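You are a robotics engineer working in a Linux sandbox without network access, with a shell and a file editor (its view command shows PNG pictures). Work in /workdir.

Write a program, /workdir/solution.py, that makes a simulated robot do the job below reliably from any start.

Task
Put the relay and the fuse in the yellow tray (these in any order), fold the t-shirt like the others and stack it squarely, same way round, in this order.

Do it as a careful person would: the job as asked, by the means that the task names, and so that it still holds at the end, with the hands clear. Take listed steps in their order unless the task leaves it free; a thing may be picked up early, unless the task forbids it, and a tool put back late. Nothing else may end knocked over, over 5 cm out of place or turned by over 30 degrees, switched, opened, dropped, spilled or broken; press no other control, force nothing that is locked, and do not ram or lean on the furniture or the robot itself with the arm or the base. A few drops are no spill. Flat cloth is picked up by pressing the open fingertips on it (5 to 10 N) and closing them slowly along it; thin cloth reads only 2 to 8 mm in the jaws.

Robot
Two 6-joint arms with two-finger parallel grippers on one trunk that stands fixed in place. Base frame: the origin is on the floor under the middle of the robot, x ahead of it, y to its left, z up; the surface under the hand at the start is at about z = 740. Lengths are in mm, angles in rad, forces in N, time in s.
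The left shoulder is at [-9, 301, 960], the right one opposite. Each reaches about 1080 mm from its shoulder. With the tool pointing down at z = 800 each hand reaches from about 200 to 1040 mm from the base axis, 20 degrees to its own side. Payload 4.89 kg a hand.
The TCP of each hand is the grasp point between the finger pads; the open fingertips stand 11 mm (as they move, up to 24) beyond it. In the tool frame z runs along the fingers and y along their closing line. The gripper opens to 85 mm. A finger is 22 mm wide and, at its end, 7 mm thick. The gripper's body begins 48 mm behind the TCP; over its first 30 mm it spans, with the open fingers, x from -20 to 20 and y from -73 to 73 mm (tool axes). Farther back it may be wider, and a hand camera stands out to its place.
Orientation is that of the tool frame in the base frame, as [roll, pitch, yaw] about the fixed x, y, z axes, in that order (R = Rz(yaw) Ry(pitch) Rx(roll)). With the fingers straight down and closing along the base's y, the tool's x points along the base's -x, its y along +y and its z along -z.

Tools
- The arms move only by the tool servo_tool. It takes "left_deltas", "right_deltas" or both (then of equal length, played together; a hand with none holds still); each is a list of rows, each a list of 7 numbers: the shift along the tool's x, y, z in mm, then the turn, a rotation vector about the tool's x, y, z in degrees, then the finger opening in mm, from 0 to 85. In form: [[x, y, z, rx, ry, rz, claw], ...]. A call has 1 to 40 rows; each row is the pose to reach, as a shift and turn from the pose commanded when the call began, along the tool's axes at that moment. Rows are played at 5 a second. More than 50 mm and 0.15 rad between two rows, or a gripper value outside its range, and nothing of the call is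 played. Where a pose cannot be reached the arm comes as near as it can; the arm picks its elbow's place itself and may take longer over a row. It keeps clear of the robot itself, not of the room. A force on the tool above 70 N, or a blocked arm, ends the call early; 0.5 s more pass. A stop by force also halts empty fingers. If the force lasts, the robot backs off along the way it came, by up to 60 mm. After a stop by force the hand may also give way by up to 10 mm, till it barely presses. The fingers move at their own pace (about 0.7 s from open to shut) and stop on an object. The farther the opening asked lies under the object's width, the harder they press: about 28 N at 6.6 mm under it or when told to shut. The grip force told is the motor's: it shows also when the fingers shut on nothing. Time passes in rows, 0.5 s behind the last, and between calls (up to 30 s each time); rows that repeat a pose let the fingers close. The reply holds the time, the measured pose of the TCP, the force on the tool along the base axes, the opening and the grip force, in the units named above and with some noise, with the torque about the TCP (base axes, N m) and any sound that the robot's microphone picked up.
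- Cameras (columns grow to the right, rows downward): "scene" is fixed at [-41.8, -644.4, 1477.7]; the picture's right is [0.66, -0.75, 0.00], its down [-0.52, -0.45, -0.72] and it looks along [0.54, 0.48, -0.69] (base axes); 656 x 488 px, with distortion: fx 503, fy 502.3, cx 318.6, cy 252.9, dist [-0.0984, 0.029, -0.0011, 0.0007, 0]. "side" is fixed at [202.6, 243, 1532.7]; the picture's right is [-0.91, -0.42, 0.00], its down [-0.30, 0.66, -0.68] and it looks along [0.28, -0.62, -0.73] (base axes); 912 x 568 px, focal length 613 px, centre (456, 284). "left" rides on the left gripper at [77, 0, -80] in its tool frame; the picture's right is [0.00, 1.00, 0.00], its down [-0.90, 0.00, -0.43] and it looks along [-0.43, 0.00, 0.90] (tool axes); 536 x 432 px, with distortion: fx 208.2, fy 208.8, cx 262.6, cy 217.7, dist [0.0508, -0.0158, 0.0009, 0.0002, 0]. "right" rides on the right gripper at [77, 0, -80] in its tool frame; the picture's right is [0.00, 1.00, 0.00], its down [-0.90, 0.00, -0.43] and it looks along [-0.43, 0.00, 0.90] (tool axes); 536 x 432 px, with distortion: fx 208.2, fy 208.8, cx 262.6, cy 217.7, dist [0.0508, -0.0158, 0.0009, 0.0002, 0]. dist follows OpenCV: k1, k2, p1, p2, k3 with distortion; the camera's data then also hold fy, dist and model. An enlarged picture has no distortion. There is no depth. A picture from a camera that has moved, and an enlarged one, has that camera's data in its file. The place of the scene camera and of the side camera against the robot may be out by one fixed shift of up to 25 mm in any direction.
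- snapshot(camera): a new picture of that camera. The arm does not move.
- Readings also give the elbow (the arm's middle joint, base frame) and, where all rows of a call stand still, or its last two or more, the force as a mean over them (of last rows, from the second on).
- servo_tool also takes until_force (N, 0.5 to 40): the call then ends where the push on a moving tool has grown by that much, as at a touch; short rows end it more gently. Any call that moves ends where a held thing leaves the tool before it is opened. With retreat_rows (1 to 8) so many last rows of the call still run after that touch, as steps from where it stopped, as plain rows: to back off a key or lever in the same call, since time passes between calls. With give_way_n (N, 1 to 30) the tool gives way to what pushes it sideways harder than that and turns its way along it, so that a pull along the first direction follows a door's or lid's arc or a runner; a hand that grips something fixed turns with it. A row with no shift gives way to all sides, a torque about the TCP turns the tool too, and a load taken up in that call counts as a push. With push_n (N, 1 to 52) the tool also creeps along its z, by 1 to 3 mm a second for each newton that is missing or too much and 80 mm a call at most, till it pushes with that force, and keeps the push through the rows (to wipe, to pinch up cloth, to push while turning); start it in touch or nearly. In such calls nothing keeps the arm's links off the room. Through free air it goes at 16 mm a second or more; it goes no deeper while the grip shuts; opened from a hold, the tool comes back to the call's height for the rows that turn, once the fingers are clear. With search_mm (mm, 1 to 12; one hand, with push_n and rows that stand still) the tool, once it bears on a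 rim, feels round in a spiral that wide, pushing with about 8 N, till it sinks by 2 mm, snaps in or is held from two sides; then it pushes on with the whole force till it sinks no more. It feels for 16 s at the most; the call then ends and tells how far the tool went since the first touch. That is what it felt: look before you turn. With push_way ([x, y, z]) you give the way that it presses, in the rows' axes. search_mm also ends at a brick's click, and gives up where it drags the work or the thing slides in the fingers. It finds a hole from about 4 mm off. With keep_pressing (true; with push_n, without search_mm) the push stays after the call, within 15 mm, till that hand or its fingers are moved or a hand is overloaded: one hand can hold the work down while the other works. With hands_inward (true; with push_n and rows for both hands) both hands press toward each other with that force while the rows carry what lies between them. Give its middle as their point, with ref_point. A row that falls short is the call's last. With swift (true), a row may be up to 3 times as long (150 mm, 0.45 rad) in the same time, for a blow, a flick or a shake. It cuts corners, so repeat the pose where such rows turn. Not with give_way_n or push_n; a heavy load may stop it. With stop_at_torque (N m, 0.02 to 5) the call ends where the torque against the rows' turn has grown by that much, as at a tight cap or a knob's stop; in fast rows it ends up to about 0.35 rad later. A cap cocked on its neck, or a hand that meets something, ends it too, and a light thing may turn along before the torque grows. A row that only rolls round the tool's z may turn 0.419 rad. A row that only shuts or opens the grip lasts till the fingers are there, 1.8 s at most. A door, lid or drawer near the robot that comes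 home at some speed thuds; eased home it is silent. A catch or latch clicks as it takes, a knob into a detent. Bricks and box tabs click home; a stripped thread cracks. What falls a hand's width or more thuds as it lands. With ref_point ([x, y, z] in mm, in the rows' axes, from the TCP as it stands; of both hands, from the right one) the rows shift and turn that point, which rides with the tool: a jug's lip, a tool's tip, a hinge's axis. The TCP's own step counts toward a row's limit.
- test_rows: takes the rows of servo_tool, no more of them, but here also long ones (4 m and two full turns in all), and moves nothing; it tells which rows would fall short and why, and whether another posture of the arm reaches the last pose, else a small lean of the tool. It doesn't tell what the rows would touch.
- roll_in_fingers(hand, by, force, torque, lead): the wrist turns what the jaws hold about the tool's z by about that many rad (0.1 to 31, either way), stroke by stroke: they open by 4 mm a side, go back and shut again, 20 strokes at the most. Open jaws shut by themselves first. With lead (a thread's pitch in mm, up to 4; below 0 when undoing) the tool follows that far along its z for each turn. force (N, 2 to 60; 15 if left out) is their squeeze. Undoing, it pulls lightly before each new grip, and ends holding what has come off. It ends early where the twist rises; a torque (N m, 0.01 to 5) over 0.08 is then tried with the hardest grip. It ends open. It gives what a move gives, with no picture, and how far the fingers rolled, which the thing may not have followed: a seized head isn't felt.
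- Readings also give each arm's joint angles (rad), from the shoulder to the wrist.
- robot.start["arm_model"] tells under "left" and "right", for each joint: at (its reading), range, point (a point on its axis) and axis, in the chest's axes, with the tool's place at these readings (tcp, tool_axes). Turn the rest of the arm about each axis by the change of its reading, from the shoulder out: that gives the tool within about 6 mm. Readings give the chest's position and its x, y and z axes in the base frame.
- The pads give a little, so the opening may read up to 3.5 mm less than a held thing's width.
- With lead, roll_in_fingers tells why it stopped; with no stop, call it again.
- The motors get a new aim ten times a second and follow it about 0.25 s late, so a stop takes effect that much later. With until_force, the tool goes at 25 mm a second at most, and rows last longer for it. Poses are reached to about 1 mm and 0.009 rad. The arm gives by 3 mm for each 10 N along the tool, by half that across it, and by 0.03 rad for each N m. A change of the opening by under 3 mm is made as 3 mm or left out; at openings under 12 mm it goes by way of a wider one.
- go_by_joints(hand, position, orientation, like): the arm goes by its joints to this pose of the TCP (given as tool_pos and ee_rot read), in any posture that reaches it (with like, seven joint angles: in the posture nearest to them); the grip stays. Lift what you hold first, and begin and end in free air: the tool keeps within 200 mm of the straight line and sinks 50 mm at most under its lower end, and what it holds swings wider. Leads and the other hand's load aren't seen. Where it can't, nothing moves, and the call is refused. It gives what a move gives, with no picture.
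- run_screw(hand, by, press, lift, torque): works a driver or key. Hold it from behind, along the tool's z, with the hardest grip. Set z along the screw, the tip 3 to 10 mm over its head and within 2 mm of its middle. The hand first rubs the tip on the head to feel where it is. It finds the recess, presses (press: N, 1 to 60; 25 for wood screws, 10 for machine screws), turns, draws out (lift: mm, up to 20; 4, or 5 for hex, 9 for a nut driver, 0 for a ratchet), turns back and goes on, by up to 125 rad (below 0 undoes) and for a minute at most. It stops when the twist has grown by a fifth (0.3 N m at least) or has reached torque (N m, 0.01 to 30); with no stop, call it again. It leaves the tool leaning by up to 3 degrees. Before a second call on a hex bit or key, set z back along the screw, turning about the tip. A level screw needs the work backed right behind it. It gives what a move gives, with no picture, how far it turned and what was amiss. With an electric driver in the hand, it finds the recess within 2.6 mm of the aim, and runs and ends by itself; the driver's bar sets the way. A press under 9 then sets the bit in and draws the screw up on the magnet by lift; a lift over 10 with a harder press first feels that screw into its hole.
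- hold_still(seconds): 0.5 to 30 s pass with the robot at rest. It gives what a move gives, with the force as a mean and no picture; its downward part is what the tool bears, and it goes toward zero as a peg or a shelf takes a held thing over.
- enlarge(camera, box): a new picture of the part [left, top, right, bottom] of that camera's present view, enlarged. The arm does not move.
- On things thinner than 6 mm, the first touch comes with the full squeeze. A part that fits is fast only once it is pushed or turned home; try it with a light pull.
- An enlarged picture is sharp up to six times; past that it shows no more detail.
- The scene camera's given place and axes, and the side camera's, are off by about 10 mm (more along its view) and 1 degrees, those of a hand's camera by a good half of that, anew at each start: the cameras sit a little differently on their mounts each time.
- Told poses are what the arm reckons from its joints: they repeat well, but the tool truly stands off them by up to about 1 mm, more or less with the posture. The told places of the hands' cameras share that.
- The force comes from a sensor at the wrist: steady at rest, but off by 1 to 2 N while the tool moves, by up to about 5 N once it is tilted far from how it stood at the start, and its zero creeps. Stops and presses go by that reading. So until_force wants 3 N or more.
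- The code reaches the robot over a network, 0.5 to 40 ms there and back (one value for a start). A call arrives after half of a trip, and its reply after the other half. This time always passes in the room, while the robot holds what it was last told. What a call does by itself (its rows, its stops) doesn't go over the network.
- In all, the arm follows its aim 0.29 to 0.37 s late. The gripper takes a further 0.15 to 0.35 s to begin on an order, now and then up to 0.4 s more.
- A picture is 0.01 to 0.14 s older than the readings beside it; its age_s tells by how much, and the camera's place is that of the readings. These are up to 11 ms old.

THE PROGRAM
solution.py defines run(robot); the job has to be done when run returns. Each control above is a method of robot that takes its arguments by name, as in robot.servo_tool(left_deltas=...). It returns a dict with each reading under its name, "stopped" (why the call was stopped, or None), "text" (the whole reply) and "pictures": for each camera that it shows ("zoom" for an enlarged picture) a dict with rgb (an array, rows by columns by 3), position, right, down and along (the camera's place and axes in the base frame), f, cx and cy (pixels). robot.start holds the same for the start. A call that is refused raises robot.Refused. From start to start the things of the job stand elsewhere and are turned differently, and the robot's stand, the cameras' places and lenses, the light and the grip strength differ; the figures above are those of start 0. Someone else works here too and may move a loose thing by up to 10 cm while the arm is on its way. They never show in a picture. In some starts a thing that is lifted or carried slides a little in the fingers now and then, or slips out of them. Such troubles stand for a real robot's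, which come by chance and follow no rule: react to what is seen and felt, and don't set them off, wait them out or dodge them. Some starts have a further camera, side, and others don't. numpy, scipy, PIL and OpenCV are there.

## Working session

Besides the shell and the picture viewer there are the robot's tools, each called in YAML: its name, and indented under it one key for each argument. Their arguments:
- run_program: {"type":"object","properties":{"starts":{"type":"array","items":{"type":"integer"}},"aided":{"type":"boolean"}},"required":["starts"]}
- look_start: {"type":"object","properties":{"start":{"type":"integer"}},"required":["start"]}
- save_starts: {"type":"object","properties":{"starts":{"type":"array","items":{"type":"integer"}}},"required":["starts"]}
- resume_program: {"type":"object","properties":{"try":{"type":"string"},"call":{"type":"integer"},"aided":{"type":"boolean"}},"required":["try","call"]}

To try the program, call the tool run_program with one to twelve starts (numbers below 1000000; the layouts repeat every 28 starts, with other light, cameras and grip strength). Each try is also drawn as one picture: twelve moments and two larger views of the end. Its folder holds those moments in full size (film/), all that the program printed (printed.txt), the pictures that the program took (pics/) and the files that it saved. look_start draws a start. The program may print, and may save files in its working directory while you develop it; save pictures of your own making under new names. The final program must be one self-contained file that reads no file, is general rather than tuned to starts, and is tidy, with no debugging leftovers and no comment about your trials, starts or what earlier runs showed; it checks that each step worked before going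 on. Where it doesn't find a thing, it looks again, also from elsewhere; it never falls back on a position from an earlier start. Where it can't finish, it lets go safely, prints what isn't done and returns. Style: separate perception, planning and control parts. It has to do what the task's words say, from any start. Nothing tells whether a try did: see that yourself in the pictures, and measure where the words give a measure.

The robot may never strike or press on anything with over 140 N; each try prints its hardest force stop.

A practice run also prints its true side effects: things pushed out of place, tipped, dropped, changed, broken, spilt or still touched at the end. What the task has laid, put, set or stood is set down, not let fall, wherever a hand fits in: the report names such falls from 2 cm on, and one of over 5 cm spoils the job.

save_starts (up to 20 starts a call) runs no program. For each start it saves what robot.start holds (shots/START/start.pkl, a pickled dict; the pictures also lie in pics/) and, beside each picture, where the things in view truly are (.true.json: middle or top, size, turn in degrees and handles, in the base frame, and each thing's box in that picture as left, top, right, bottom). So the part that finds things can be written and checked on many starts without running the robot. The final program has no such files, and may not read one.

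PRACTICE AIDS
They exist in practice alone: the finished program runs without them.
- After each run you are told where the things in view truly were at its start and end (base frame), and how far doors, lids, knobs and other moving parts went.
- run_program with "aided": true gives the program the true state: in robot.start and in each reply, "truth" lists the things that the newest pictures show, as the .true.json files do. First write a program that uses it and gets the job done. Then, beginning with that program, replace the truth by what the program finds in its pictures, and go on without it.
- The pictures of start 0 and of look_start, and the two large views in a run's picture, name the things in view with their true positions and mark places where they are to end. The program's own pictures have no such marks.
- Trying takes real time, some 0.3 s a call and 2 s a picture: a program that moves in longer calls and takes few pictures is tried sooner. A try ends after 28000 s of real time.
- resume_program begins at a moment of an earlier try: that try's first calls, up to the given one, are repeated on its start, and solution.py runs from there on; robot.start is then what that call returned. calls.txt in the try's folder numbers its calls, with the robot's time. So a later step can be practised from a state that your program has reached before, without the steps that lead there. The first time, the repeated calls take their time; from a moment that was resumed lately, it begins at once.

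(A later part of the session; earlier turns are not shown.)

```bash
cd /workdir; cat src/g_shirt.py
```

```text
class Handling:
    """The moves that cloth takes: pinching, hanging, laying, carrying and letting go."""

    def __init__(self, bench):
        self.bench, self.hands, self.arms = bench, bench.hands, bench.arms
        self.lane = Lane(self.arms, bench.near - 15, self.hands.wall, bench.tray, bench.pile)

    def holds(self, hand):
        return self.hands.pose[hand][GAP] < 5 and self.hands.gap(hand) > 1.0

    def to(self, hand, xy, z, yaw=None, lean=(0.0, 0.0)):
        now = self.hands.pose[hand]
        return pose(xy, z, now[YAW] if yaw is None else yaw, now[GAP], lean)

    def press(self, spots, thickness):
        """Sets open fingertips on cloth of about that thickness, with some 7 N."""
        hands, rise = self.hands, max(0.0, thickness - 4)
        self.bench.travel({h: [shifted(p, rise + 105), shifted(p, rise + 32)] for h, p in spots.items()}, 880)
        zero = {h: hands.force(h)[2] for h in spots}
        hands.run({h: [shifted(p, rise + dz) for dz in (15, 3, 0)] for h, p in spots.items()})
        for _ in range(8):
            load = {h: hands.force(h)[2] - zero[h] for h in spots}
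            steps = {h: -5.0 if f < 1.5 else 0.3 * (f - 8) for h, f in load.items()
                     if f > 18 or (f < 3.2 and hands.pose[h][2] > spots[h][2] - 3.5)}
            if not steps:
                return
            hands.run({h: [shifted(hands.pose[h], max(dz, spots[h][2] - 4 - hands.pose[h][2]))] for h, dz in steps.items()})

    def shut(self, towards, slowly=False):
        """Closes fingers along the cloth; the finger on the given side of each hand stays where it is."""
        rows = {}
        for hand, toward in towards.items():
            p = self.hands.pose[hand]
            axis = way(p[YAW] + 90)
            drift = axis * np.sign(axis @ toward + 1e-6) * p[GAP] / 2 * (not slowly)
            rows[hand] = [shifted(p, fingertip(p[GAP] * (1 - k)) - fingertip(p[GAP]), p[GAP] * (1 - k), p[:2] + k * drift)
                          for k in np.linspace(0, 1, 5 if slowly else 7)[1:]]
            rows[hand] += [shifted(rows[hand][-1], 0.2 * k) for k in (1, 2, 3)]
        self.hands.run(rows)

    def pinch(self, spots, towards, thickness=4.0):
        """Pinches cloth up from the table; a hand that comes up empty tries once more, farther in."""
        if any(p is None for p in spots.values()):
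            raise Trouble('the cloth is out of reach')
        self.press(spots, thickness)
        self.shut(towards, V.get('slow', False))
        empty = [h for h in spots if not self.holds(h)]
        if empty:
            self.hands.move({h: [shifted(self.hands.pose[h], 35), shifted(spots[h], 40)] for h in empty}, speed=200)
            self.press({h: shifted(spots[h], xy=spots[h][:2] + 10 * unit(towards[h])) for h in empty}, thickness)
            self.shut({h: towards[h] for h in empty}, slowly=True)
        if not all(self.holds(h) for h in spots):
            raise Trouble('the fingers caught no cloth')

    def pinch_one(self, xy, closing, toward, gap=45.0, thickness=4.0, goal=None, among=HANDS):
        """Pinches a spot with the hand that is better at it and at the goal. Returns that hand."""
        def effort(hand):
            poses = [self.lane.pinch(hand, spot, closing, gap) for spot in (xy, xy if goal is None else goal)]
            if any(p is None for p in poses):
                return np.inf
            return sum(norm(p[LEAN]) + abs(norm(p[:2] - self.arms[hand].base[:2]) - 620) / 30 for p in poses)

        hand = min(among, key=effort)
        self.pinch({hand: self.lane.pinch(hand, xy, closing, gap)}, {hand: toward}, thickness)
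        return hand

    def pinch_pair(self, points, closing, inward, gap=42.0, thickness=4.0):
        """Pinches two spots at once; the cloth between them stays as it lies."""
        points = dict(zip(HANDS, sorted(points, key=lambda xy: -xy[1])))
        self.pinch({h: self.lane.pinch(h, xy, closing, gap) for h, xy in points.items()},
                   {h: unit(points[OTHER[h]] - xy) + inward for h, xy in points.items()}, thickness)

    def let_go(self, which, gap=40.0, back=(0.0, 0.0)):
        rows = {h: self.hands.pose[h] for h in which}
        self.hands.run({h: [shifted(p, 0.2 * k, gap) for k in (1, 2, 3)] + list(self.arms[h].leaned(np.array(
            [shifted(p, dz, gap, p[:2] + vec(*back) * min(1, dz / 40)) for dz in (15, 45, 85)]))) for h, p in rows.items()})

    def lay_end(self, hand, low):
        """Hangs the shirt from a hand and draws its lowest end out on the mat, toward the other hand."""
        other, (tip, end) = OTHER[hand], self.lane.trail(hand)
        now, course = self.hands.pose, unit(end - tip)
        watch = camera_pose(self.arms[other], vec(max(420, tip[0] - 50), tip[1] - SIDE[hand] * 350), 1230, 75.0 * SIDE[hand], 20)
        legs = {hand: [self.to(hand, now[hand][:2], max(1000, now[hand][2])), self.to(hand, tip, HANG)],
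                other: [shifted(now[other], max(0, 950 - now[other][2]), 85), watch]}
        together = self.hands.room(legs) > 10
        self.hands.move(*[legs] if together else [{other: legs[other]}, {hand: legs[hand]}], speed=600)
        note('hung', 'side')
        self.hands.move(({hand: [self.to(hand, tip + 40 * course, low + 290), self.to(hand, end, low, lean=-25 * course)]}, 350))
        return course

    def take_end(self, hand, course):
        """Pinches the end that trails on the mat from the other hand."""
        hands, holder = self.hands, OTHER[hand]
        for _ in range(3):
            if not self.holds(holder):
                raise Trouble('the shirt slipped from the fingers')
            plumb = hands.pose[holder][:2]
            sheet = Sheet([hands.look(hand)], self.bench.mat, self.bench.pile)
            out = sheet.points - plumb
            spot, inward = sheet.tip(np.where(out @ course < 0, norm(out, axis=1), 0))
            note('end', 'scene', sheet=sheet, marks=[spot])
            grasp = self.lane.pinch(hand, spot, angle_of(inward) + 90, 50)
            if norm(spot - plumb) > 170 and grasp is not None and hands.room({hand: [shifted(grasp, 100), grasp]}) > -5:
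                return self.pinch({hand: grasp}, {hand: inward})
            hands.move({holder: [shifted(hands.pose[holder], -65, xy=plumb + 70 * course)]}, speed=250)
        raise Trouble('no end of the shirt lies free')

    def hand_over(self, giver):
        """Lifts the shirt with both hands; then one lets go."""
        now = self.hands.pose
        middle = (now['left'][:2] + now['right'][:2]) / 2
        self.hands.move({h: [self.to(h, middle + (0, SIDE[h] * 150), 1300)] for h in HANDS}, speed=500)
        self.hands.run({giver: [shifted(now[giver], 2.5 * k, 85) for k in range(1, 5)]})

    def drape(self, ys, start, end, length, speed=380.0):
        """Lays what hangs from both hands down toward the robot and lets go; what is too long goes into a pleat."""
        course, slack = [(start - 18, length - 12)], length - (start - end)
        if slack > 50:
            course += [(end + 45, slack + 45), (end + 45 + slack / 2, slack / 2 + 50), (end + 30, 48)]
        else:
            course += [((start + end) / 2, 0.5 * length + 12), (end + 55, 60)]
        self.hands.move({h: [self.to(h, (x, y), TABLE + 24 + z) for x, z in course[:-1]]
                         + [self.to(h, (x, y), self.lane.floor(vec(end, y)) + 24 + z) for x, z in (course[-1], (end, 11))]
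                         for h, y in ys.items()}, speed=speed)
        note('draped', 'scene')
        self.let_go(HANDS, back=(-15, 0))

    def spread(self):
        """Stretches the shirt between the hands and lays it down."""
        hands, lane = self.hands, self.lane
        y = lane.middle(335, 335 + 25)
        ends = {h: y + SIDE[h] * 335 for h in HANDS}
        start = min(lane.near + 600, lane.reach({h: y + SIDE[h] * 270 for h in HANDS}, 1255, 75)[1])
        shoulders = lane.reach({h: y + SIDE[h] * 150 for h in HANDS}, 765, 26)[1]
        end = max(lane.reach(ends, 780, 28)[0], min(lane.near + 70, start - 490, shoulders - 420))
        hands.move({h: [self.to(h, (start, y + SIDE[h] * 270), 1255)] for h in HANDS}, speed=500)
        hands.play({h: np.linspace(hands.pose[h], shifted(hands.pose[h], xy=(start, ends[h])), 14)[1:] for h in HANDS}, until_force=5)
        if not all(self.holds(h) for h in HANDS):
            raise Trouble('the shirt slipped from the fingers')
        note('stretched', 'side')
        self.drape({h: hands.pose[h][1] for h in HANDS}, start, end, 440)

    def carry(self, xy, goal, closing, toward, thickness):
        """Turns a spot of the cloth over to a goal, in an arc."""
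        hand, course = self.pinch_one(xy, closing, toward, 36, thickness, goal), unit(goal - xy)
        start = self.hands.pose[hand]
        span = max(25, (xy + goal - 2 * start[:2]) @ course)
        self.hands.move({hand: arc(start, start[:2] + span * course, max(25, 0.35 * span), TABLE + 40)}, speed=240)
        note('carried', 'scene')
        self.let_go([hand], 32)

    def set_down(self):
        """Lays whatever the hands hold on the mat and opens them."""
        hands, lane = self.hands, self.lane
        holders = sorted((h for h in HANDS if self.holds(h)), key=lambda h: -hands.pose[h][2])
        keeper = holders[0] if holders and hands.pose[holders[0]][2] > TABLE + 110 else None
        free = [h for h in HANDS if h != keeper and hands.pose[h][GAP] < 30]
        if free:
            with suppress(Trouble):
                hands.grip(free, 50)
        if keeper:
            spot = vec(lane.near + 230, lane.middle(230, 250))
            with suppress(Trouble):
                self.bench.travel({keeper: [self.to(keeper, spot, max(1100, hands.pose[keeper][2]))]})
            with suppress(Trouble):
                hands.move({keeper: [self.to(keeper, spot + (0, SIDE[keeper] * 60), TABLE + 70)]}, speed=350)
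            with suppress(Trouble):
                hands.grip([keeper], 50)


class Shirt(Handling):
    """Unfolds the shirt, folds it like those on the pile and stacks it."""

    def look(self, x=None, y=None, distance=620.0, level=TABLE + 5):
        lane = self.lane
        x, y = lane.near + 360 if x is None else x, (lane.left + lane.right) / 2 if y is None else y
        self.bench.travel({h: [lookout(self.arms[h], vec(x, y + SIDE[h] * 170), distance)] for h in HANDS}, 880)
        self.views = [self.hands.look(h) for h in HANDS]
        return Sheet(self.views, self.bench.mat, self.bench.pile, level)

    def take_anywhere(self, sheet):
        """Takes a heap by its top, or else a spread shirt by a tip. Returns the hand that holds it."""
        hands = self.hands
        if sheet.area < 95000:
            top = Sheet(self.views, self.bench.mat, self.bench.pile, TABLE + 70).points.mean(0)
            hand = self.bench.hand_for(top)
            for z in (TABLE + 100, TABLE + 62):
                p = pose(top, z, self.arms[hand].heading(top), 60)
                self.bench.travel({hand: [shifted(p, 110)]}, 880, [({hand: [p]}, 200)])
                hands.grip([hand], 0)
                if self.holds(hand):
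                    return hand
        return self.take_tip(sheet, norm(sheet.points - sheet.points.mean(0), axis=1))

    def take_tip(self, sheet, measure, among=HANDS):
        """Pinches the tip in reach at which a measure is greatest. Returns the hand that holds it."""
        distance = np.min([abs(norm(sheet.points - self.arms[h].base[:2], axis=1) - 640) for h in among], 0)
        usable = (distance < 380) & (self.bench.pile.outside(sheet.points) > 75) & (self.bench.tray.outside(sheet.points) > 25)
        spot, inward = sheet.tip(np.where(usable, measure, -np.inf))
        note('tip', sheet=sheet, marks=[spot])
        return self.pinch_one(spot, angle_of(inward) + 90, inward, 50, among=among)

    def shake_out(self, holder, passes):
        """Takes the lowest point of the hanging shirt so many times, then spreads it between the last two."""
        for left in range(passes, 0, -1):
            course = self.lay_end(holder, 1180 if left == 1 else 1100)
            self.take_end(OTHER[holder], course)
            if left > 1:
                self.hand_over(holder)
                holder = OTHER[holder]
        self.spread()

    def face_up(self, frame):
        hand = min(HANDS, key=lambda h: norm(self.hands.pose[h][:2] - frame.centre))
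        box = Patch(frame.point(70, 0), frame.angle, 240, 300).corners()
        view = self.hands.look_closely(hand, self.views[HANDS.index(hand)], box, TABLE + 5)
        return judge_face(view, frame)

    def unfold(self):
        """Spreads the shirt till its shoulders lie free, its right one on the left. Returns the collar's frame."""
        sheet, misses = self.look(), 0
        self.shake_out(self.take_anywhere(sheet), 2)
        for _ in range(5):
            sheet = self.look()
            fit, frame = find_collar(sheet)[0]
            note('collar %.2f %s' % (fit, frame), sheet=sheet, frame=frame)
            if fit < 0.55 or abs(way(frame.angle)[0]) < 0.5:
                misses += 1
                self.shake_out(self.take_tip(sheet, sheet.points[:, 0]), 1 + (misses > 1))
            elif self.face_up(frame) == (way(frame.angle)[0] < 0):
                return sheet, frame
            else:
                self.shake_out(self.take_tip(sheet, sheet.points[:, 1], ['right']), 1)
        raise Trouble('the shirt does not come open')

    def turn_over(self, sheet, frame):
        """Hangs the shirt by its shoulders and lays it on its face, collar toward the robot. Returns its axis."""
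        hands, lane = self.hands, self.lane
        half, inset, across_edge = V.get('shoulder', (150, 22, False))
        spots = [sheet.edge(frame.point(-40, b), way(frame.angle)) + inset * way(frame.angle) for b in (half, -half)]
        note('shoulders', sheet=sheet, marks=spots)
        self.pinch_pair(spots, frame.angle + 90 * (not across_edge), way(frame.angle))
        held = {h: hands.pose[h].copy() for h in HANDS}
        line = held['left'][:2] - held['right'][:2]
        length = LENGTH - np.mean([frame.local(p[:2])[0] for p in held.values()])
        y = lane.middle(262, 262)
        ys = {h: y + SIDE[h] * (norm(line) / 2 - 2) for h in HANDS}
        high = TABLE + length + 65
        start = min(lane.reach(ys, high, 92)[1], lane.near + 650)
        end = max(lane.reach(ys, 775, 34)[0], start - length - 12, lane.near + 35)
        turn = wrap(90 - angle_of(line))
        middle = (held['left'][:2] + held['right'][:2]) / 2
        legs = {}
        for h, p in held.items():
            legs[h] = [self.to(h, p[:2] + 25 * way(frame.angle), TABLE + 230)] + [
                self.to(h, middle + k * (vec(start, y) - middle) + (ys[h] - y) * way(90 - turn * (1 - k)),
                        TABLE + 230 + k * (high - TABLE - 230), p[YAW] + k * turn) for k in (0.35, 0.7, 1)]
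        hands.move(legs, speed=450)
        hands.wait(0.7)
        if not all(self.holds(h) for h in HANDS):
            raise Trouble('the shirt slipped from the fingers')
        note('by the shoulders %.0f %.0f %.0f' % (start, end, length), 'side', 'scene')
        self.drape(ys, start, end, length)
        return Patch(vec(end, y), 0.0, length, 0.0)

    def fold_sides(self, axis):
        """Folds in whatever lies outside the packet's width. Returns the sheet and its axis."""
        sheet = self.look(axis.centre[0] + 335, axis.centre[1])
        corners = hem_corners(sheet, axis)
        width = norm(corners[0] - corners[1])
        note('hem %.0f' % width, 'scene', sheet=sheet, marks=corners, frame=axis)
        if width > 2 * HALF_WIDTH - 40:
            axis = axis._replace(angle=angle_of(corners.mean(0) - axis.centre))
        for corner in corners:
            a, b = axis.local(corner)
            if abs(b) > FOLD + 25:
                self.fold_in(axis, a - 22, b, 4)
        for _ in range(V.get('carries', 4)):
            sheet = self.look(axis.centre[0] + 335, axis.centre[1])
            a, b = bulge(sheet, axis)
            note('bulge %.0f %.0f' % (a, b), sheet=sheet, marks=[axis.point(a, b)], frame=axis)
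            if abs(b) < FOLD + 20:
                break
            self.fold_in(axis, a, b, 8)
        else:
            sheet = self.look(axis.centre[0] + 335, axis.centre[1])
        return sheet, axis

    def fold_in(self, axis, a, b, thickness):
        """Turns the cloth's edge at a spot over the side fold."""
        across_edge = V.get('side', False) and abs(b) > FOLD + 70
        hold = b - np.sign(b) * (25 if across_edge else 14)
        goal = np.sign(b) * min(2 * FOLD - abs(hold), FOLD - 20)
        toward = axis.point(-1, -np.sign(b)) - axis.centre
        self.carry(axis.point(a, hold), axis.point(a, goal), axis.angle + 90 * across_edge, toward, thickness)

    def fold_across(self, sheet, axis):
        """Lays the collar end over the hem, so that the front shows. Returns the packet."""
        hands, lane, ahead = self.hands, self.lane, way(axis.angle)
        half, inset, across_edge = V.get('collar', (122, 15, False))
        hem = np.median([axis.local(sheet.edge(axis.point(LENGTH + 60, b), -ahead, 600))[0] for b in (-90, 0, 90)])
        edge = np.mean([axis.local(sheet.edge(axis.point(-100, b), ahead))[0] for b in (-105, 105)])
        spots = [axis.point(edge + inset, b) for b in (half, -half)]
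        note('collar end %.0f %.0f' % (edge, hem), sheet=sheet, marks=spots, frame=axis)
        self.pinch_pair(spots, axis.angle + 90 * (not across_edge), ahead, 36, 8)
        held = {h: axis.local(hands.pose[h][:2]) for h in HANDS}
        grip = np.mean([p[0] for p in held.values()])
        length, top = axis.length - grip, PACKET[0] - 28
        under = length - top - 15
        ys = {h: axis.point(LENGTH - 50, held[h][1])[1] for h in HANDS}
        far = min(lane.reach(ys, 800, 40)[1], lane.near + 640) - axis.centre[0]
        fold = min(self.bench.pile.centre[0] - PACKET[0] / 2 + 220 - axis.centre[0], far - top, hem - under - 25)
        heights = np.arange(40.0, length - 20, 4)
        height = heights[np.argmin([abs(grip + 20 + trailing(length, h) - fold - under) for h in heights])]
        course = [(grip + 8, 60), (grip + 20, height), (fold, top + 12), (fold + 0.5 * top, 0.58 * top + 12), (fold + top - 35, 62), (fold + top, 28)]
        note('cross %s' % np.round(course).tolist())
        legs = [{h: [self.to(h, axis.point(a, held[h][1]), TABLE + 24 + z) for a, z in part] for h in HANDS} for part in (course[:2], course[2:])]
        hands.move((legs[0], 220))
        note('lifted', 'scene', 'side')
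        hands.move((legs[1], 260))
        if not all(self.holds(h) for h in HANDS):
            raise Trouble('the shirt slipped from the fingers')
        note('folded', 'scene')
        self.let_go(HANDS, 34, 15 * ahead)
        centre = axis.point(fold + PACKET[0] / 2, 0)
        sheet = self.look(centre[0], centre[1], 480, TABLE + 14)
        packet = fit_packet(sheet, Patch(centre, axis.angle, *PACKET))
        note('packet %s planned %s' % (packet, centre), 'scene', sheet=sheet, box=packet)
        return packet

    def stack(self, packet):
        """Drags the packet by its edge onto the pile."""
        hands, bench, arm = self.hands, self.bench, self.arms['right']
        above = camera_pose(arm, bench.pile.centre - (40, 0), PILE_TOP + 400, 0, -8)
        bench.travel({'right': [above], 'left': [bench.parked('left')]})
        pile = find_pile([hands.look('right')], bench.mat) or bench.pile
        lift, ahead = V.get('tow', (100, -100))
        spot = packet.point(ahead, -packet.width / 2 + 16)
        self.pinch_one(spot, packet.angle + 90, way(packet.angle + 90), 50, 22, among=['right'])
        start = hands.pose['right']
        bend, path = tow(packet, start[:2], pile)
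        gone = np.cumsum(norm(np.diff(np.vstack([start[:2], path]), axis=0), axis=1))
        heights = np.interp(gone, [0, 70, gone[-1] - 230, gone[-1] - 50, gone[-1]],
                            [start[2], TABLE + 24 + lift, TABLE + 24 + lift, PILE_TOP + 52, PILE_TOP + 42])
        turn = wrap(pile.angle - packet.angle)
        note('tow %.0f %s %s' % (bend, pile, hands.gap('right')))
        legs = [self.to('right', xy, z, start[YAW] + turn * g / gone[-1]) for xy, z, g in zip(path, heights, gone)]
        hands.move({'right': legs[:6]}, speed=180)
        note('half way', 'scene', 'side')
        hands.move({'right': legs[6:]}, speed=180)
        note('there', 'scene', 'side')
        self.let_go(['right'], 50)
        bench.travel({'right': [above]})
        view = hands.look('right')
        hands.look_closely('right', view, pile._replace(length=480, width=400).corners(), PILE_TOP)
        note('stacked', 'scene', 'side', sheet=Sheet([view], bench.mat, None, PILE_TOP + 10), box=pile, views=[view], level=PILE_TOP + 10)

    def fold_and_stack(self):
        for _ in range(3):
            try:
                return self.stack(self.fold_across(*self.fold_sides(self.turn_over(*self.unfold()))))
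            except Trouble as trouble:
                print('Starting the shirt over: %s.' % trouble)
                note('TROUBLE %s' % trouble, 'scene', trace=True)
                self.set_down()
        raise Trouble('the shirt is not folded and stacked')
```

```bash
cd /workdir; cat src/b2_cloth.py src/d2_plan.py
```

```text
# ======================================================================================
# Perception: the loose shirt
# ======================================================================================
# A place on the flat shirt is (distance down from the top of the collar, distance from the middle).
LENGTH, HALF_WIDTH = 660.0, 238.0
SLEEVE = np.array([(285.0, 250), (297, 286), (171, 371), (60, 215)])


def neckline(depth, half=85.0, count=9):
    b = np.linspace(half, -half, count)
    return np.c_[depth * (1 - (b / half) ** 2) ** 0.65, b]


COLLAR = np.vstack([SLEEVE[-1:], neckline(22), SLEEVE[-1:] * (1, -1)])


class Sheet(Chart):
    """Where the loose shirt lies on the mat, seen from above. What the pile hides is unknown."""

    def __init__(self, views, mat, pile, level=TABLE + 5):
        half = vec(mat.length, mat.width) / 2 + 30
        super().__init__(mat.centre - half, mat.centre + half, 3.0)
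        cloth, bare = np.zeros((2,) + self.xy.shape[:2], bool)
        for view in views:
            kind, clear = view.kinds(self.xy, level), mat.outside(self.xy) < 8
            for z in (TABLE, TABLE + 20, PILE_TOP) if pile else ():
                share = (z - level) / (view.position[2] - level)
                clear &= pile.outside(self.xy + share * (view.position[:2] - self.xy)) > 26
            cloth |= clear & (kind == CLOTH)
            bare |= clear & np.isin(kind, (MAT, YELLOW))
        parts = blobs(grown(grown(cloth & ~bare, -2), 2), 300)
        if not parts:
            raise Trouble('the shirt is not to be seen')
        self.mask = ndimage.binary_fill_holes(parts[0])
        self.points = self.xy[self.mask]
        self.area = len(self.points) * self.step ** 2
        self.field = cv2.GaussianBlur(self.mask.astype('f4') - (bare & ~self.mask), (0, 0), 1.7)

    def tip(self, reach, depth=42.0):
        """A spot just inside the cloth where a measure (one value for each point) is greatest, and the way in."""
        end = self.points[np.argmax(reach)]
        inward = unit(self.points[norm(self.points - end, axis=1) < depth].mean(0) - end)
        return end + depth / 2 * inward, inward

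    def edge(self, xy, direction, reach=330.0):
        """Where a line from a point first meets the cloth."""
        line = xy + np.outer(np.arange(0, reach, 1.5), direction)
        inside = self.read(self.mask.astype('f4'), line, cv2.INTER_LINEAR) > 0.5
        if not inside.any():
            raise Trouble('the shirt does not lie where it was laid')
        return line[np.argmax(inside)]

    def agreement(self, chain, frames):
        """How well a piece of outline follows the cloth's edge, for each frame (x, y, angle); 1 is best."""
        points, normals = (a @ (1, 1j) for a in along_outline(chain, 12.0, closed=False))
        origins, turns = (frames[:, :2] @ (1, 1j))[:, None], np.exp(1j * np.radians(frames[:, 2:]))
        inner, outer = (origins + turns * (points + s * normals) for s in (-8, 8))
        inner, outer = (self.read(self.field, np.stack([z.real, z.imag], -1), cv2.INTER_LINEAR) for z in (inner, outer))
        return (inner - outer).mean(1) / 2


def find_collar(sheet):
    """Frames in which the shoulders and a sleeve fit the cloth's edge, as (fit, frame), best first."""
    def fit(frames):
        sleeves = [sheet.agreement(chain, frames) for chain in (SLEEVE, SLEEVE[::-1] * (1, -1))]
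        return 0.45 * sheet.agreement(COLLAR, frames) + 0.25 * sheet.agreement(COLLAR[1:-1], frames) \
            + 0.3 * np.max(sleeves, 0)

    border = sheet.outline(sheet.mask)[::3]
    tries = np.vstack([np.c_[border - 22 * way(a), np.full(len(border), a)] for a in np.arange(0.0, 360, 6)])
    tries, found = tries[np.argsort(-fit(tries))], []
    while len(found) < 3 and len(tries):
        best = polish(lambda p: -fit(p[None])[0], tries[0], vec(8, 8, 3))
        found.append((fit(best[None])[0], Patch(best[:2], best[2], 0, 0)))
        tries = tries[norm(tries[:, :2] - tries[0, :2], axis=1) > 70]
    return sorted(found, key=lambda f: -f[0])


def neckline_strength(view, frame):
    """How clearly a line runs across the cloth where the front's neckline would be."""
    offsets = np.arange(-30.0, 45.0, 1.5)
    curve = neckline(85, count=41)[6:-6]
    normals = unit(np.gradient(curve, axis=0)) @ np.array([[0, 1], [-1, 0]])
    best = 0.0
    for shift in (-12, -6, 0, 6, 12):
        local = curve[:, None] + (0, shift) + offsets[:, None] * normals[:, None]
        xy = frame.centre + local @ np.array([way(frame.angle), way(frame.angle + 90)])
        shade = np.log(sample(view.rgb[..., 1], *view.project(xy, TABLE + 4)) + 5)
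        ridge = ndimage.gaussian_filter1d(shade, 4.0, axis=1) - ndimage.gaussian_filter1d(shade, 1.0, axis=1)
        best = max(best, np.percentile(ndimage.maximum_filter1d(ridge, 3, axis=1), 30, axis=0)[8:-8].max())
    return best


def hem_corners(sheet, axis):
    """The left and the right corner of the end that lies farthest along an axis."""
    local = axis.local(sheet.points)
    end = local[:, 0] > local[:, 0].max() - 150
    return np.array([sheet.points[end][np.argmax(local[end] @ (1, side))] for side in (1, -1)])


def bulge(sheet, axis):
    """The middle of the part of the cloth's edge that lies farthest from an axis, in that axis's frame."""
    local = axis.local(sheet.outline(sheet.mask))
    peak = local[np.argmax(abs(local[:, 1]))]
    return np.median(local[(local[:, 1] * np.sign(peak[1]) > abs(peak[1]) - 6) & (abs(local[:, 0] - peak[0]) < 120), 0]), peak[1]


def fit_packet(sheet, guess):
    """The rectangle that follows the cloth's edge best."""
    border = sheet.outline(sheet.mask)

    def misfit(p):
        return np.sqrt(25 + Patch(p[:2], *p[2:]).outside(border) ** 2).mean()

    best = polish(misfit, np.r_[sheet.points.mean(0), guess[1:]], vec(10, 10, 4, 20, 20))
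    best = polish(misfit, best, vec(4, 4, 2, 8, 8))
    return Patch(best[:2], *best[2:])


# ======================================================================================
# Planning: handling the shirt
# ======================================================================================
HANG = TABLE + 810
FOLD = PACKET[1] / 2 - 5


def pinch_pose(arm, xy, closing, gap, floor, wall):
    """The most upright pose with both open fingertips on a spot, closing along an angle if the arm can."""
    wanted = nearest_yaw(arm, xy, closing, -35.0 * arm.side)
    options = [(yaw, lean) for yaw in np.linspace(wanted, arm.heading(xy), 7) for lean in range(-38, 37, 2)]
    poses = np.array([pose(xy - fingertip(gap) * way(lean)[1] * way(yaw),
                           floor + 2 + vec(fingertip(gap), 11) @ abs(way(lean)), yaw, gap, lean * way(yaw))
                      for yaw, lean in options])
    length, (room, links) = arm.stretch(poses[:, :3], poses[:, LEAN]), arm.shape(poses)
    good = (length < arm.FARTHEST - 3) & (length > arm.NEAREST + 3) & (room > 0) & (wall_room(links, wall) > 0)
    cost = np.where(good, [abs(lean) + 0.35 * abs(yaw - wanted) for yaw, lean in options], np.inf)
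    return poses[np.argmin(cost)] if good.any() else None


def arc(start, goal, height, z):
    """Waypoints of a half ellipse from a pose to a spot at height z."""
    return [shifted(start, height * np.sin(a) + (z - start[2]) * a / np.pi,
                    xy=start[:2] + (goal - start[:2]) * (1 - np.cos(a)) / 2) for a in np.linspace(0, np.pi, 9)[1:]]


def trailing(length, height, friction=0.7):
    """How far the end of a cloth trails behind hands that drag it at a height."""
    aloft = np.linspace(height, length, 200)[:-1]
    slack = friction * (length - aloft)
    k = np.argmin(abs(aloft ** 2 - height ** 2 - 2 * height * slack))
    return slack[k] * np.arcsinh(aloft[k] / slack[k]) + length - aloft[k]


def tow(packet, hold, goal):
    """Waypoints for a spot of the packet, so that dragging it brings the packet onto a goal rectangle."""
    lever = packet.local(hold) + vec(16, 0)
    tail = norm(lever) + 136 ** 2 / norm(lever)
    end = goal.point(*packet.local(hold))
    share = np.linspace(0, 1, 13)[1:, None]
    best = None
    for bend in np.arange(-260.0, 261.0, 5.0):
        path = hold + share * (end - hold) + bend * np.sin(np.pi * share) * across(unit(end - hold))
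        rear = hold - tail * way(packet.angle + angle_of(lever))
        for xy in (a + k * (b - a) for a, b in zip(np.vstack([hold, path]), path) for k in (0.25, 0.5, 0.75, 1)):
            rear = xy + tail * unit(rear - xy)
        miss = abs(wrap(angle_of(end - rear) - angle_of(lever) - goal.angle))
        if best is None or miss < best[0]:
            best = miss, bend, path
    return best[1:]


class Lane:
    """The free part of the mat between the tray and the pile, and how the arms reach it."""

    def __init__(self, arms, near, wall, tray, pile):
        self.arms, self.near, self.wall, self.tray, self.pile = arms, near, wall, tray, pile
        self.left, self.right = tray.corners()[:, 1].min(), pile.corners()[:, 1].max() + 10

    def middle(self, right_room, left_room):
        """The y nearest to the robot's middle that leaves so much room to the pile and to the tray."""
        return min(max(-40.0, self.right + right_room), self.left - left_room)

    def floor(self, xy):
        return PILE_TOP if self.pile.outside(xy) < 70 else TABLE

    def pinch(self, hand, xy, closing, gap, floor=TABLE):
        return pinch_pose(self.arms[hand], xy, closing, gap, floor, self.wall)

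    def reach(self, ys, z, lean):
        """The least and the greatest x at which the hands reach their y's at a height, leaning so far at most."""
        xs = np.arange(150.0, self.wall - 55, 10)
        good = np.ones(len(xs), bool)
        for hand, y in ys.items():
            poses = self.arms[hand].leaned(np.array([pose((x, y), z, 0, 0) for x in xs]))
            good &= (self.arms[hand].shape(poses)[0] > 5) & (norm(poses[:, LEAN], axis=1) <= lean)
        if not good.any():
            raise Trouble('the hands do not both reach the free part of the mat')
        return xs[good].min(), xs[good].max()

    def trail(self, hand):
        """Where the low end of the shirt comes down from a hand, and where that hand goes to draw it out."""
        arm, other = self.arms[hand], self.arms[OTHER[hand]]
        spots = Chart((self.near + 70, self.right + 50), (self.near + 480, self.left - 50), 25.0).xy.reshape(-1, 2)
        aloft = arm.shape(arm.leaned(np.array([pose(xy, HANG, arm.heading(xy), 0) for xy in spots])))[0]
        taken = norm(spots - other.base[:2], axis=1)
        options = []
        for turn in range(-40, 81, 20):
            ends = spots + 330 * way(arm.side * (90 + turn))
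            line = np.linspace(spots, ends, 5)
            free = np.min([self.tray.outside(line).min(0) - 110, self.pile.outside(line).min(0) - 60,
                           line[3, :, 0] - self.near - 40, self.wall - 170 - ends[:, 0], 4 * (aloft - 2),
                           taken - 400, 900 - taken, norm(ends - arm.base[:2], axis=1) - 330], 0)
            score = np.minimum(free, 20) - abs(turn) / 4 - norm((spots + ends) / 2 - (540, -60), axis=1) / 25
            options.append((score.max(), spots[np.argmax(score)], ends[np.argmax(score)]))
        return max(options, key=lambda o: o[0])[1:]
```

```bash
cd /workdir; cat src/a_head.py src/e_ctl.py src/f_job.py src/d_plan.py
```

```text
"""Puts the relay and the fuse in the tray, then folds the T-shirt and stacks it on the pile."""
import itertools
from collections import namedtuple
from contextlib import suppress

import cv2
import numpy as np
from scipy import ndimage
from scipy.optimize import minimize
from scipy.spatial.transform import Rotation

# Lengths are in mm, angles in degrees, forces in N, all in the base frame.
TABLE = 740.0
PILE_TOP = TABLE + 39
PACKET = (372.0, 286.0)
HANDS = ('left', 'right')
SIDE = {'left': 1, 'right': -1}
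OTHER = {'left': 'right', 'right': 'left'}
UP = np.array([0.0, 0.0, 1.0])
norm = np.linalg.norm


class Trouble(Exception):
    """A step did not work out."""


def vec(*values):
    return np.array(values, float)


def unit(v):
    return v / np.maximum(norm(v, axis=-1, keepdims=True), 1e-9)


def way(angle):
    """Level unit vector at an angle from the x axis."""
    return vec(np.cos(np.radians(angle)), np.sin(np.radians(angle)))


def angle_of(v):
    return np.degrees(np.arctan2(v[..., 1], v[..., 0]))


def wrap(angle, period=360.0):
    return (angle + period / 2) % period - period / 2


def across(v):
    """A level vector turned a quarter turn to the left."""
    return vec(-v[1], v[0])


def at(xy, z):
    return vec(xy[0], xy[1], z)



# ======================================================================================
# Control: hands and eyes
# ======================================================================================
class Hands:
    """Moves both hands and keeps track of where they were told to be."""

    def __init__(self, robot):
        self.robot, self.reading = robot, robot.start
        self.arms = {h: Arm(h, robot.start) for h in HANDS}
        self.pose = {h: self.measured(h, min(85.0, robot.start[h + '_finger_gap'])) for h in HANDS}
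        self.mounts, self.wall = {h: [] for h in HANDS}, np.inf
        self.first_views = [self.view_of(h, robot.start['pictures'][h]) for h in HANDS]

    def measured(self, hand, gap):
        axes = Rotation.from_euler('xyz', self.reading[hand + '_ee_rot']).as_matrix()
        return self.arms[hand].pose_of(vec(*self.reading[hand + '_tool_pos']), axes, gap)

    def gap(self, hand):
        return self.reading[hand + '_finger_gap']

    def force(self, hand):
        return vec(*self.reading[hand + '_contact_force'])

    def play(self, rows, **options):
        """Plays poses at five a second. Returns why the robot stopped early, or None."""
        count = len(next(iter(rows.values())))
        for first in range(0, count, 40):
            arguments, swift = dict(options), False
            for hand, poses in rows.items():
                poses = np.vstack([self.pose[hand], poses[first:first + 40]])
                axes = tool_axes(poses)
                turns = Rotation.from_matrix(axes[0].T @ axes)
                swift |= norm(np.diff(poses[:, :3], axis=0), axis=1).max() > 49
                swift |= (turns[:-1].inv() * turns[1:]).magnitude().max() > 0.147
                arguments[hand + '_deltas'] = np.c_[(poses[1:, :3] - poses[0, :3]) @ axes[0],
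                                                    turns[1:].as_rotvec(degrees=True), poses[1:, GAP]].tolist()
            if swift:
                arguments['swift'] = True
            try:
                self.reading = self.robot.servo_tool(**arguments)
            except self.robot.Refused as refusal:
                return str(refusal)
            why = self.reading['stopped'] or ('out of reach' if 'out of reach' in self.reading['text'] else None)
            for hand, poses in rows.items():
                goal = poses[first:first + 40][-1]
                gap = goal[GAP] if not why or self.pose[hand][GAP] == goal[GAP] else np.clip(self.gap(hand), 0, 85)
                seen = self.measured(hand, gap)
                self.pose[hand] = seen if why or norm(seen[:3] - goal[:3]) > 15 else goal.copy()
            if why:
                return why
        return None

    def run(self, *stages):
        """Plays stages of rows as one move; a hand that a stage leaves out holds still in it."""
        last = dict(self.pose)
        rows = {h: [] for stage in stages for h in stage}
        for stage in stages:
            count = len(next(iter(stage.values())))
            for hand in rows:
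                rows[hand] += list(stage.get(hand, [last[hand]] * count))
                last[hand] = rows[hand][-1]
        why = self.play({h: np.array(r) for h, r in rows.items()})
        if why:
            raise Trouble('a move was cut short: %s' % why)

    def room(self, goals, start=None):
        start = start or self.pose
        dense = densify(self.arms, {h: [start[h]] + list(goals.get(h, [])) for h in HANDS}, 30.0)
        return spare_room(self.arms, {h: p[1:] if len(p) > 1 else p for h, p in dense.items()}, self.wall)

    def move(self, *legs, speed=650.0):
        """Moves through waypoints. A leg is a dict of them by hand, or such a dict and its own speed."""
        start, stages = dict(self.pose), []
        for leg in legs:
            goals, pace = leg if isinstance(leg, tuple) else (leg, speed)
            if self.room(goals, start) < -12:
                raise Trouble('the arms have no room for a move')
            stages.append(timed(densify(self.arms, {h: [start[h]] + list(w) for h, w in goals.items()}), pace))
            start.update({h: rows[-1] for h, rows in stages[-1].items()})
        self.run(*stages)

    def grip(self, hands, gap):
        self.run({h: [shifted(self.pose[h], 0.1 * k, gap) for k in range(1, 7)] for h in hands})

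    def touch_down(self, hand, depth, force):
        """Lowers a hand slowly till it bears on something. Tells whether it did."""
        rows = [shifted(self.pose[hand], -dz) for dz in np.arange(2.5, depth + 1, 2.5)]
        return self.play({hand: np.array(rows)}, until_force=force) is not None

    def wait(self, seconds):
        self.reading = self.robot.hold_still(seconds=seconds)

    def view_of(self, hand, picture):
        if len(self.mounts[hand]) < 5 and self.gap(hand) > 84.5 and 'dist' in picture:
            error = View(picture).mount_error()
            self.mounts[hand] += [] if error is None else [error]
        return View(picture, np.median(self.mounts[hand] or [np.zeros(4)], 0))

    def look(self, hand):
        return self.view_of(hand, self.robot.snapshot(camera=hand)['pictures'][hand])

    def look_closely(self, hand, view, corners, z):
        """An enlarged picture of the part of a hand's present view that holds these points."""
        u, v = view.project(corners, z)
        rows, columns = view.kind.shape
        box = np.clip([u.min(), v.min(), u.max(), v.max()], 0, [columns, rows] * 2).astype(int)
        if min(box[2:] - box[:2]) < 20:
            return view
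        return self.view_of(hand, self.robot.enlarge(camera=hand, box=box.tolist())['pictures']['zoom'])


# ======================================================================================
# Control: the job
# ======================================================================================
class Bench:
    """What is known of the work place, and the looking that it takes."""

    def __init__(self, hands):
        self.hands, self.arms = hands, hands.arms
        self.mat = self.tray = self.pile = None

    @property
    def near(self):
        return self.mat.centre[0] - self.mat.length / 2

    def parked(self, hand, farther=0.0):
        y = SIDE[hand] * (max(420, SIDE[hand] * self.mat.centre[1] + 520) + farther)
        return pose((430, y), 1200, 0, self.hands.pose[hand][GAP])

    def travel(self, goals, height=900.0, then=()):
        """Takes hands up and over to their goals; an idle hand that is in the way steps aside."""
        hands, best = self.hands, None
        paths = {h: [shifted(hands.pose[h], max(0, height - hands.pose[h][2]))] + list(w) for h, w in goals.items()}
        plans = [[paths]]
        for farther in (0.0, 280.0):
            both = {h: [shifted(hands.pose[h], max(0, height - hands.pose[h][2])), self.parked(h, farther)]
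                    for h in HANDS if h not in goals and hands.pose[h][GAP] > 20 and self.mat}
            both.update(paths)
            plans += [[both]] + [[{h: w} for h, w in order] for order in itertools.permutations(both.items())]
        for plan in plans:
            start, room = dict(hands.pose), np.inf
            for leg in plan:
                room = min(room, hands.room(leg, start))
                start.update({h: w[-1] for h, w in leg.items()})
            if best is None or room > best[0] + 5:
                best = room, plan
            if room > 15:
                break
        hands.move(*best[1], *then)

    def survey(self, spread=0.0):
        """Pictures of the whole mat from both hands."""
        spots = {h: self.mat.centre + vec(-30, SIDE[h] * (300 + spread)) for h in HANDS}
        self.travel({h: [lookout(self.arms[h], vec(xy[0], np.clip(xy[1], *sorted((-50 * SIDE[h], 900 * SIDE[h])))), 660)]
                     for h, xy in spots.items()})
        return [self.hands.look(h) for h in HANDS]

    def explore(self):
        """Finds the mat and the tray."""
        views = self.hands.first_views
        for lean in (0.0, -15.0, 15.0):
            self.hands.move({h: [pose(p[:2], 1260, 0, 85, (lean, 0))] for h, p in self.hands.pose.items()})
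            views = views + [self.hands.look(h) for h in HANDS]
            self.mat = find_mat(views)
            if self.mat:
                break
        else:
            raise Trouble('the mat is not to be seen')
        for spread in (0.0, 150.0, -100.0):
            views = views + self.survey(spread)
            self.mat = find_mat(views)
            self.tray = find_tray(views[2:], self.mat)
            self.pile = find_pile(views[-2:], self.mat)
            if self.tray and self.pile:
                self.hands.wall = self.mat.centre[0] + self.mat.length / 2 + 10
                return views[-2:]
        raise Trouble('the tray or the pile is not to be seen')

    def hand_for(self, *spots):
        """The hand that reaches these spots more easily."""
        return min(HANDS, key=lambda h: max(abs(norm(xy - self.arms[h].base[:2]) - 600) for xy in spots))


class Parts:
    """Puts the small parts in the tray."""
    NAMES = ('relay', 'fuse')

    def __init__(self, bench):
        self.bench, self.hands = bench, bench.hands
        self.seen, self.mistaken = {}, []

    def candidates(self, view, name):
        """What may be a part in a picture; the relay's white label is not the fuse."""
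        found = find_parts(view, name, self.bench.mat)
        relays = find_parts(view, 'relay', self.bench.mat)[:1] if name == 'fuse' and found else []
        return [f for f in found if all(norm(f[1].centre - relay.centre) > 22 for _, relay in relays)]

    def note(self, views, names=NAMES):
        """Notes where these pictures show the parts; the clearest sight of each counts."""
        for name in names:
            found = [(flaw + 0.4 * sum(norm(box.centre - xy) < 40 for xy in self.mistaken), box)
                     for view in views for flaw, box in self.candidates(view, name)]
            flaw, box = min(found, key=lambda f: f[0], default=(np.inf, None))
            self.seen[name] = box if flaw < 0.8 else None

    def stowed(self, name):
        return self.seen[name] is not None and self.bench.tray.outside(self.seen[name].centre) < -8

    def find(self, name):
        """Looks over the mat, then along its edges from outside."""
        bench, mat = self.bench, self.bench.mat
        if self.seen[name] is None:
            self.note(bench.survey(), [name])
        for ahead, left in ((-1, 0.75), (-1, 0.3), (-0.2, 1.05), (-0.3, 0.4), (-1, -0.2), (0.3, 0.6)):
            if self.seen[name] is not None:
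                return
            xy = mat.point(ahead * (mat.length / 2 + 20), left * mat.width / 2)
            hand = bench.hand_for(xy)
            with suppress(Trouble):
                bench.travel({hand: [camera_pose(bench.arms[hand], xy, TABLE + 380, bench.arms[hand].heading(xy))]})
                self.note([self.hands.look(hand)], [name])
        if self.seen[name] is None:
            raise Trouble('the %s is not to be seen' % name)

    def sight(self, hand, name, around):
        """The part in a new picture, and the tray too if that shows."""
        view = self.hands.look(hand)
        self.bench.tray = find_tray([view], self.bench.mat) or self.bench.tray
        found = [box for _, box in self.candidates(view, name) if norm(box.centre - around) < 150]
        self.seen[name] = found[0] if found else None
        if not found:
            self.mistaken.append(around)
            raise Trouble('the %s is no longer where it was' % name)
        return found[0]

    def pick(self, hand, name):
        hands, arm, part = self.hands, self.hands.arms[hand], self.seen[name]
        for _ in range(4):
            eye = 2 * part.centre - self.bench.mat.nearest(part.centre, 40 if name == 'fuse' else 0)
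            self.bench.travel({hand: [camera_pose(arm, eye, TABLE + 250, arm.heading(eye))]}, 860)
            part, before = self.sight(hand, name, part.centre), part
            if norm(part.centre - before.centre) > 35:
                continue
            others = [self.bench.tray] + [box for n, box in self.seen.items() if n != name and box is not None]
            grasp = part_grasp(arm, part, name == 'relay' or part.length > 1.6 * part.width, others)
            hands.move({hand: [shifted(grasp, 62)]})
            if norm(self.sight(hand, name, part.centre).centre - part.centre) < 14:
                break
            part = self.seen[name]
        else:
            raise Trouble('the %s does not stay put' % name)
        hands.move({hand: [grasp]}, speed=140)
        hands.grip([hand], 10)
        if hands.gap(hand) < 14:
            raise Trouble('the %s is not in the fingers' % name)

    def place(self, hand, name):
        hands, arm = self.hands, self.hands.arms[hand]
        low = hands.pose[hand]
        for height in (45, 45, 17):
            tray = self.bench.tray
            slots = [tray.point(s * 0.21 * tray.length, 0) for s in (1, -1)]
            other = next((self.seen[n] for n in self.NAMES if n != name and self.stowed(n)), None)
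            slot = max(slots, key=lambda xy: xy[0] if other is None else norm(xy - other.centre))
            goal = pose(slot, low[2] + height, nearest_yaw(arm, slot, tray.angle + 90), low[GAP])
            if height == 17:
                hands.move({hand: [goal]}, speed=120)
            elif norm(goal[:2] - hands.pose[hand][:2]) > 12:
                self.bench.travel({hand: [goal]}, goal[2] + 14 * (other is not None))
                self.bench.tray = find_tray([hands.look(hand)], self.bench.mat) or tray
            if hands.gap(hand) < 14:
                raise Trouble('the %s slipped out' % name)
        hands.touch_down(hand, 20, 4)
        hands.grip([hand], hands.gap(hand) + 18)
        hands.move({hand: [shifted(hands.pose[hand], 75)]}, speed=250)

    def check(self, hand):
        tray, arm = self.bench.tray, self.hands.arms[hand]
        self.bench.travel({hand: [lookout(arm, tray.centre, 380, arm.heading(tray.centre))]}, 840)
        view, before = self.hands.look(hand), dict(self.seen)
        self.bench.tray = find_tray([view], self.bench.mat) or tray
        self.note([view])
        return before

    def stow_all(self, views):
        self.note(views)
        for _ in range(8):
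            name = next((n for n in self.NAMES if not self.stowed(n)), None)
            if name is None:
                return
            self.find(name)
            if self.stowed(name):
                continue
            hand = self.bench.hand_for(self.seen[name].centre, self.bench.tray.centre)
            try:
                self.pick(hand, name)
                self.place(hand, name)
            except Trouble as trouble:
                print('Trying again: %s.' % trouble)
                self.let_go(hand)
            before = self.check(hand)
            self.seen.update({n: box for n, box in before.items() if n != name and self.seen[n] is None})
        if not all(self.stowed(n) for n in self.NAMES):
            raise Trouble('the relay or the fuse is not in the tray')

    def let_go(self, hand):
        """Sets down whatever the hand still holds and opens it."""
        hands = self.hands
        if hands.pose[hand][GAP] < 20:
            if hands.gap(hand) > 14:
                hands.touch_down(hand, min(95, hands.pose[hand][2] - TABLE - 20), 4)
            hands.grip([hand], min(85, hands.gap(hand) + 25))


# ======================================================================================
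# Planning: where the hands go
# ======================================================================================
CAMERA = vec(77, 0, -80)


def camera_pose(arm, xy, z, yaw=0.0, lean=0.0, gap=85.0):
    """The pose that puts a hand's camera at a place; it then looks along yaw, 25 degrees more than lean from down."""
    p = pose(xy, z, yaw, gap, lean * way(yaw))
    p[:3] -= tool_axes(p[None])[0] @ CAMERA
    return p


def lookout(arm, xy, distance, yaw=0.0):
    """The pose in reach from which a hand's camera looks most steeply at a spot on the table."""
    for slant in range(10, 70, 4):
        eye = xy - distance * np.sin(np.radians(slant)) * way(yaw)
        p = camera_pose(arm, eye, TABLE + distance * np.cos(np.radians(slant)), yaw, slant - 14.0)
        if p[0] < 330 or arm.stretch(p[:3], p[LEAN]) < arm.FARTHEST - 10:
            break
    return p


def nearest_yaw(arm, xy, closing, prefer=0.0):
    """The yaw that closes the fingers along a direction, nearest to the preferred turn of the wrist."""
    middle = arm.heading(xy) + prefer
    return middle + wrap(closing - 90 - middle, 180)


def part_grasp(arm, part, square, neighbours):
    """A grasp across a small part that keeps the fingers away from what stands near it."""
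    options = []
    for turn in (0, 90) if square else range(0, 180, 15):
        closing = part.angle + 90 + turn
        span = part.width if turn == 0 or not square else part.length
        p = pose(part.centre, TABLE + 27, nearest_yaw(arm, part.centre, closing), min(85, span + 26))
        fingers = part.centre + np.outer([-1.4, -1, 1, 1.4], way(closing)) * (p[GAP] / 2 + 5)
        free = min([n.outside(fingers).min() for n in neighbours] + [30])
        options.append((free - abs(p[YAW] - arm.heading(p)) / 20 - span / 2, p))
    return max(options, key=lambda o: o[0])[1]
```

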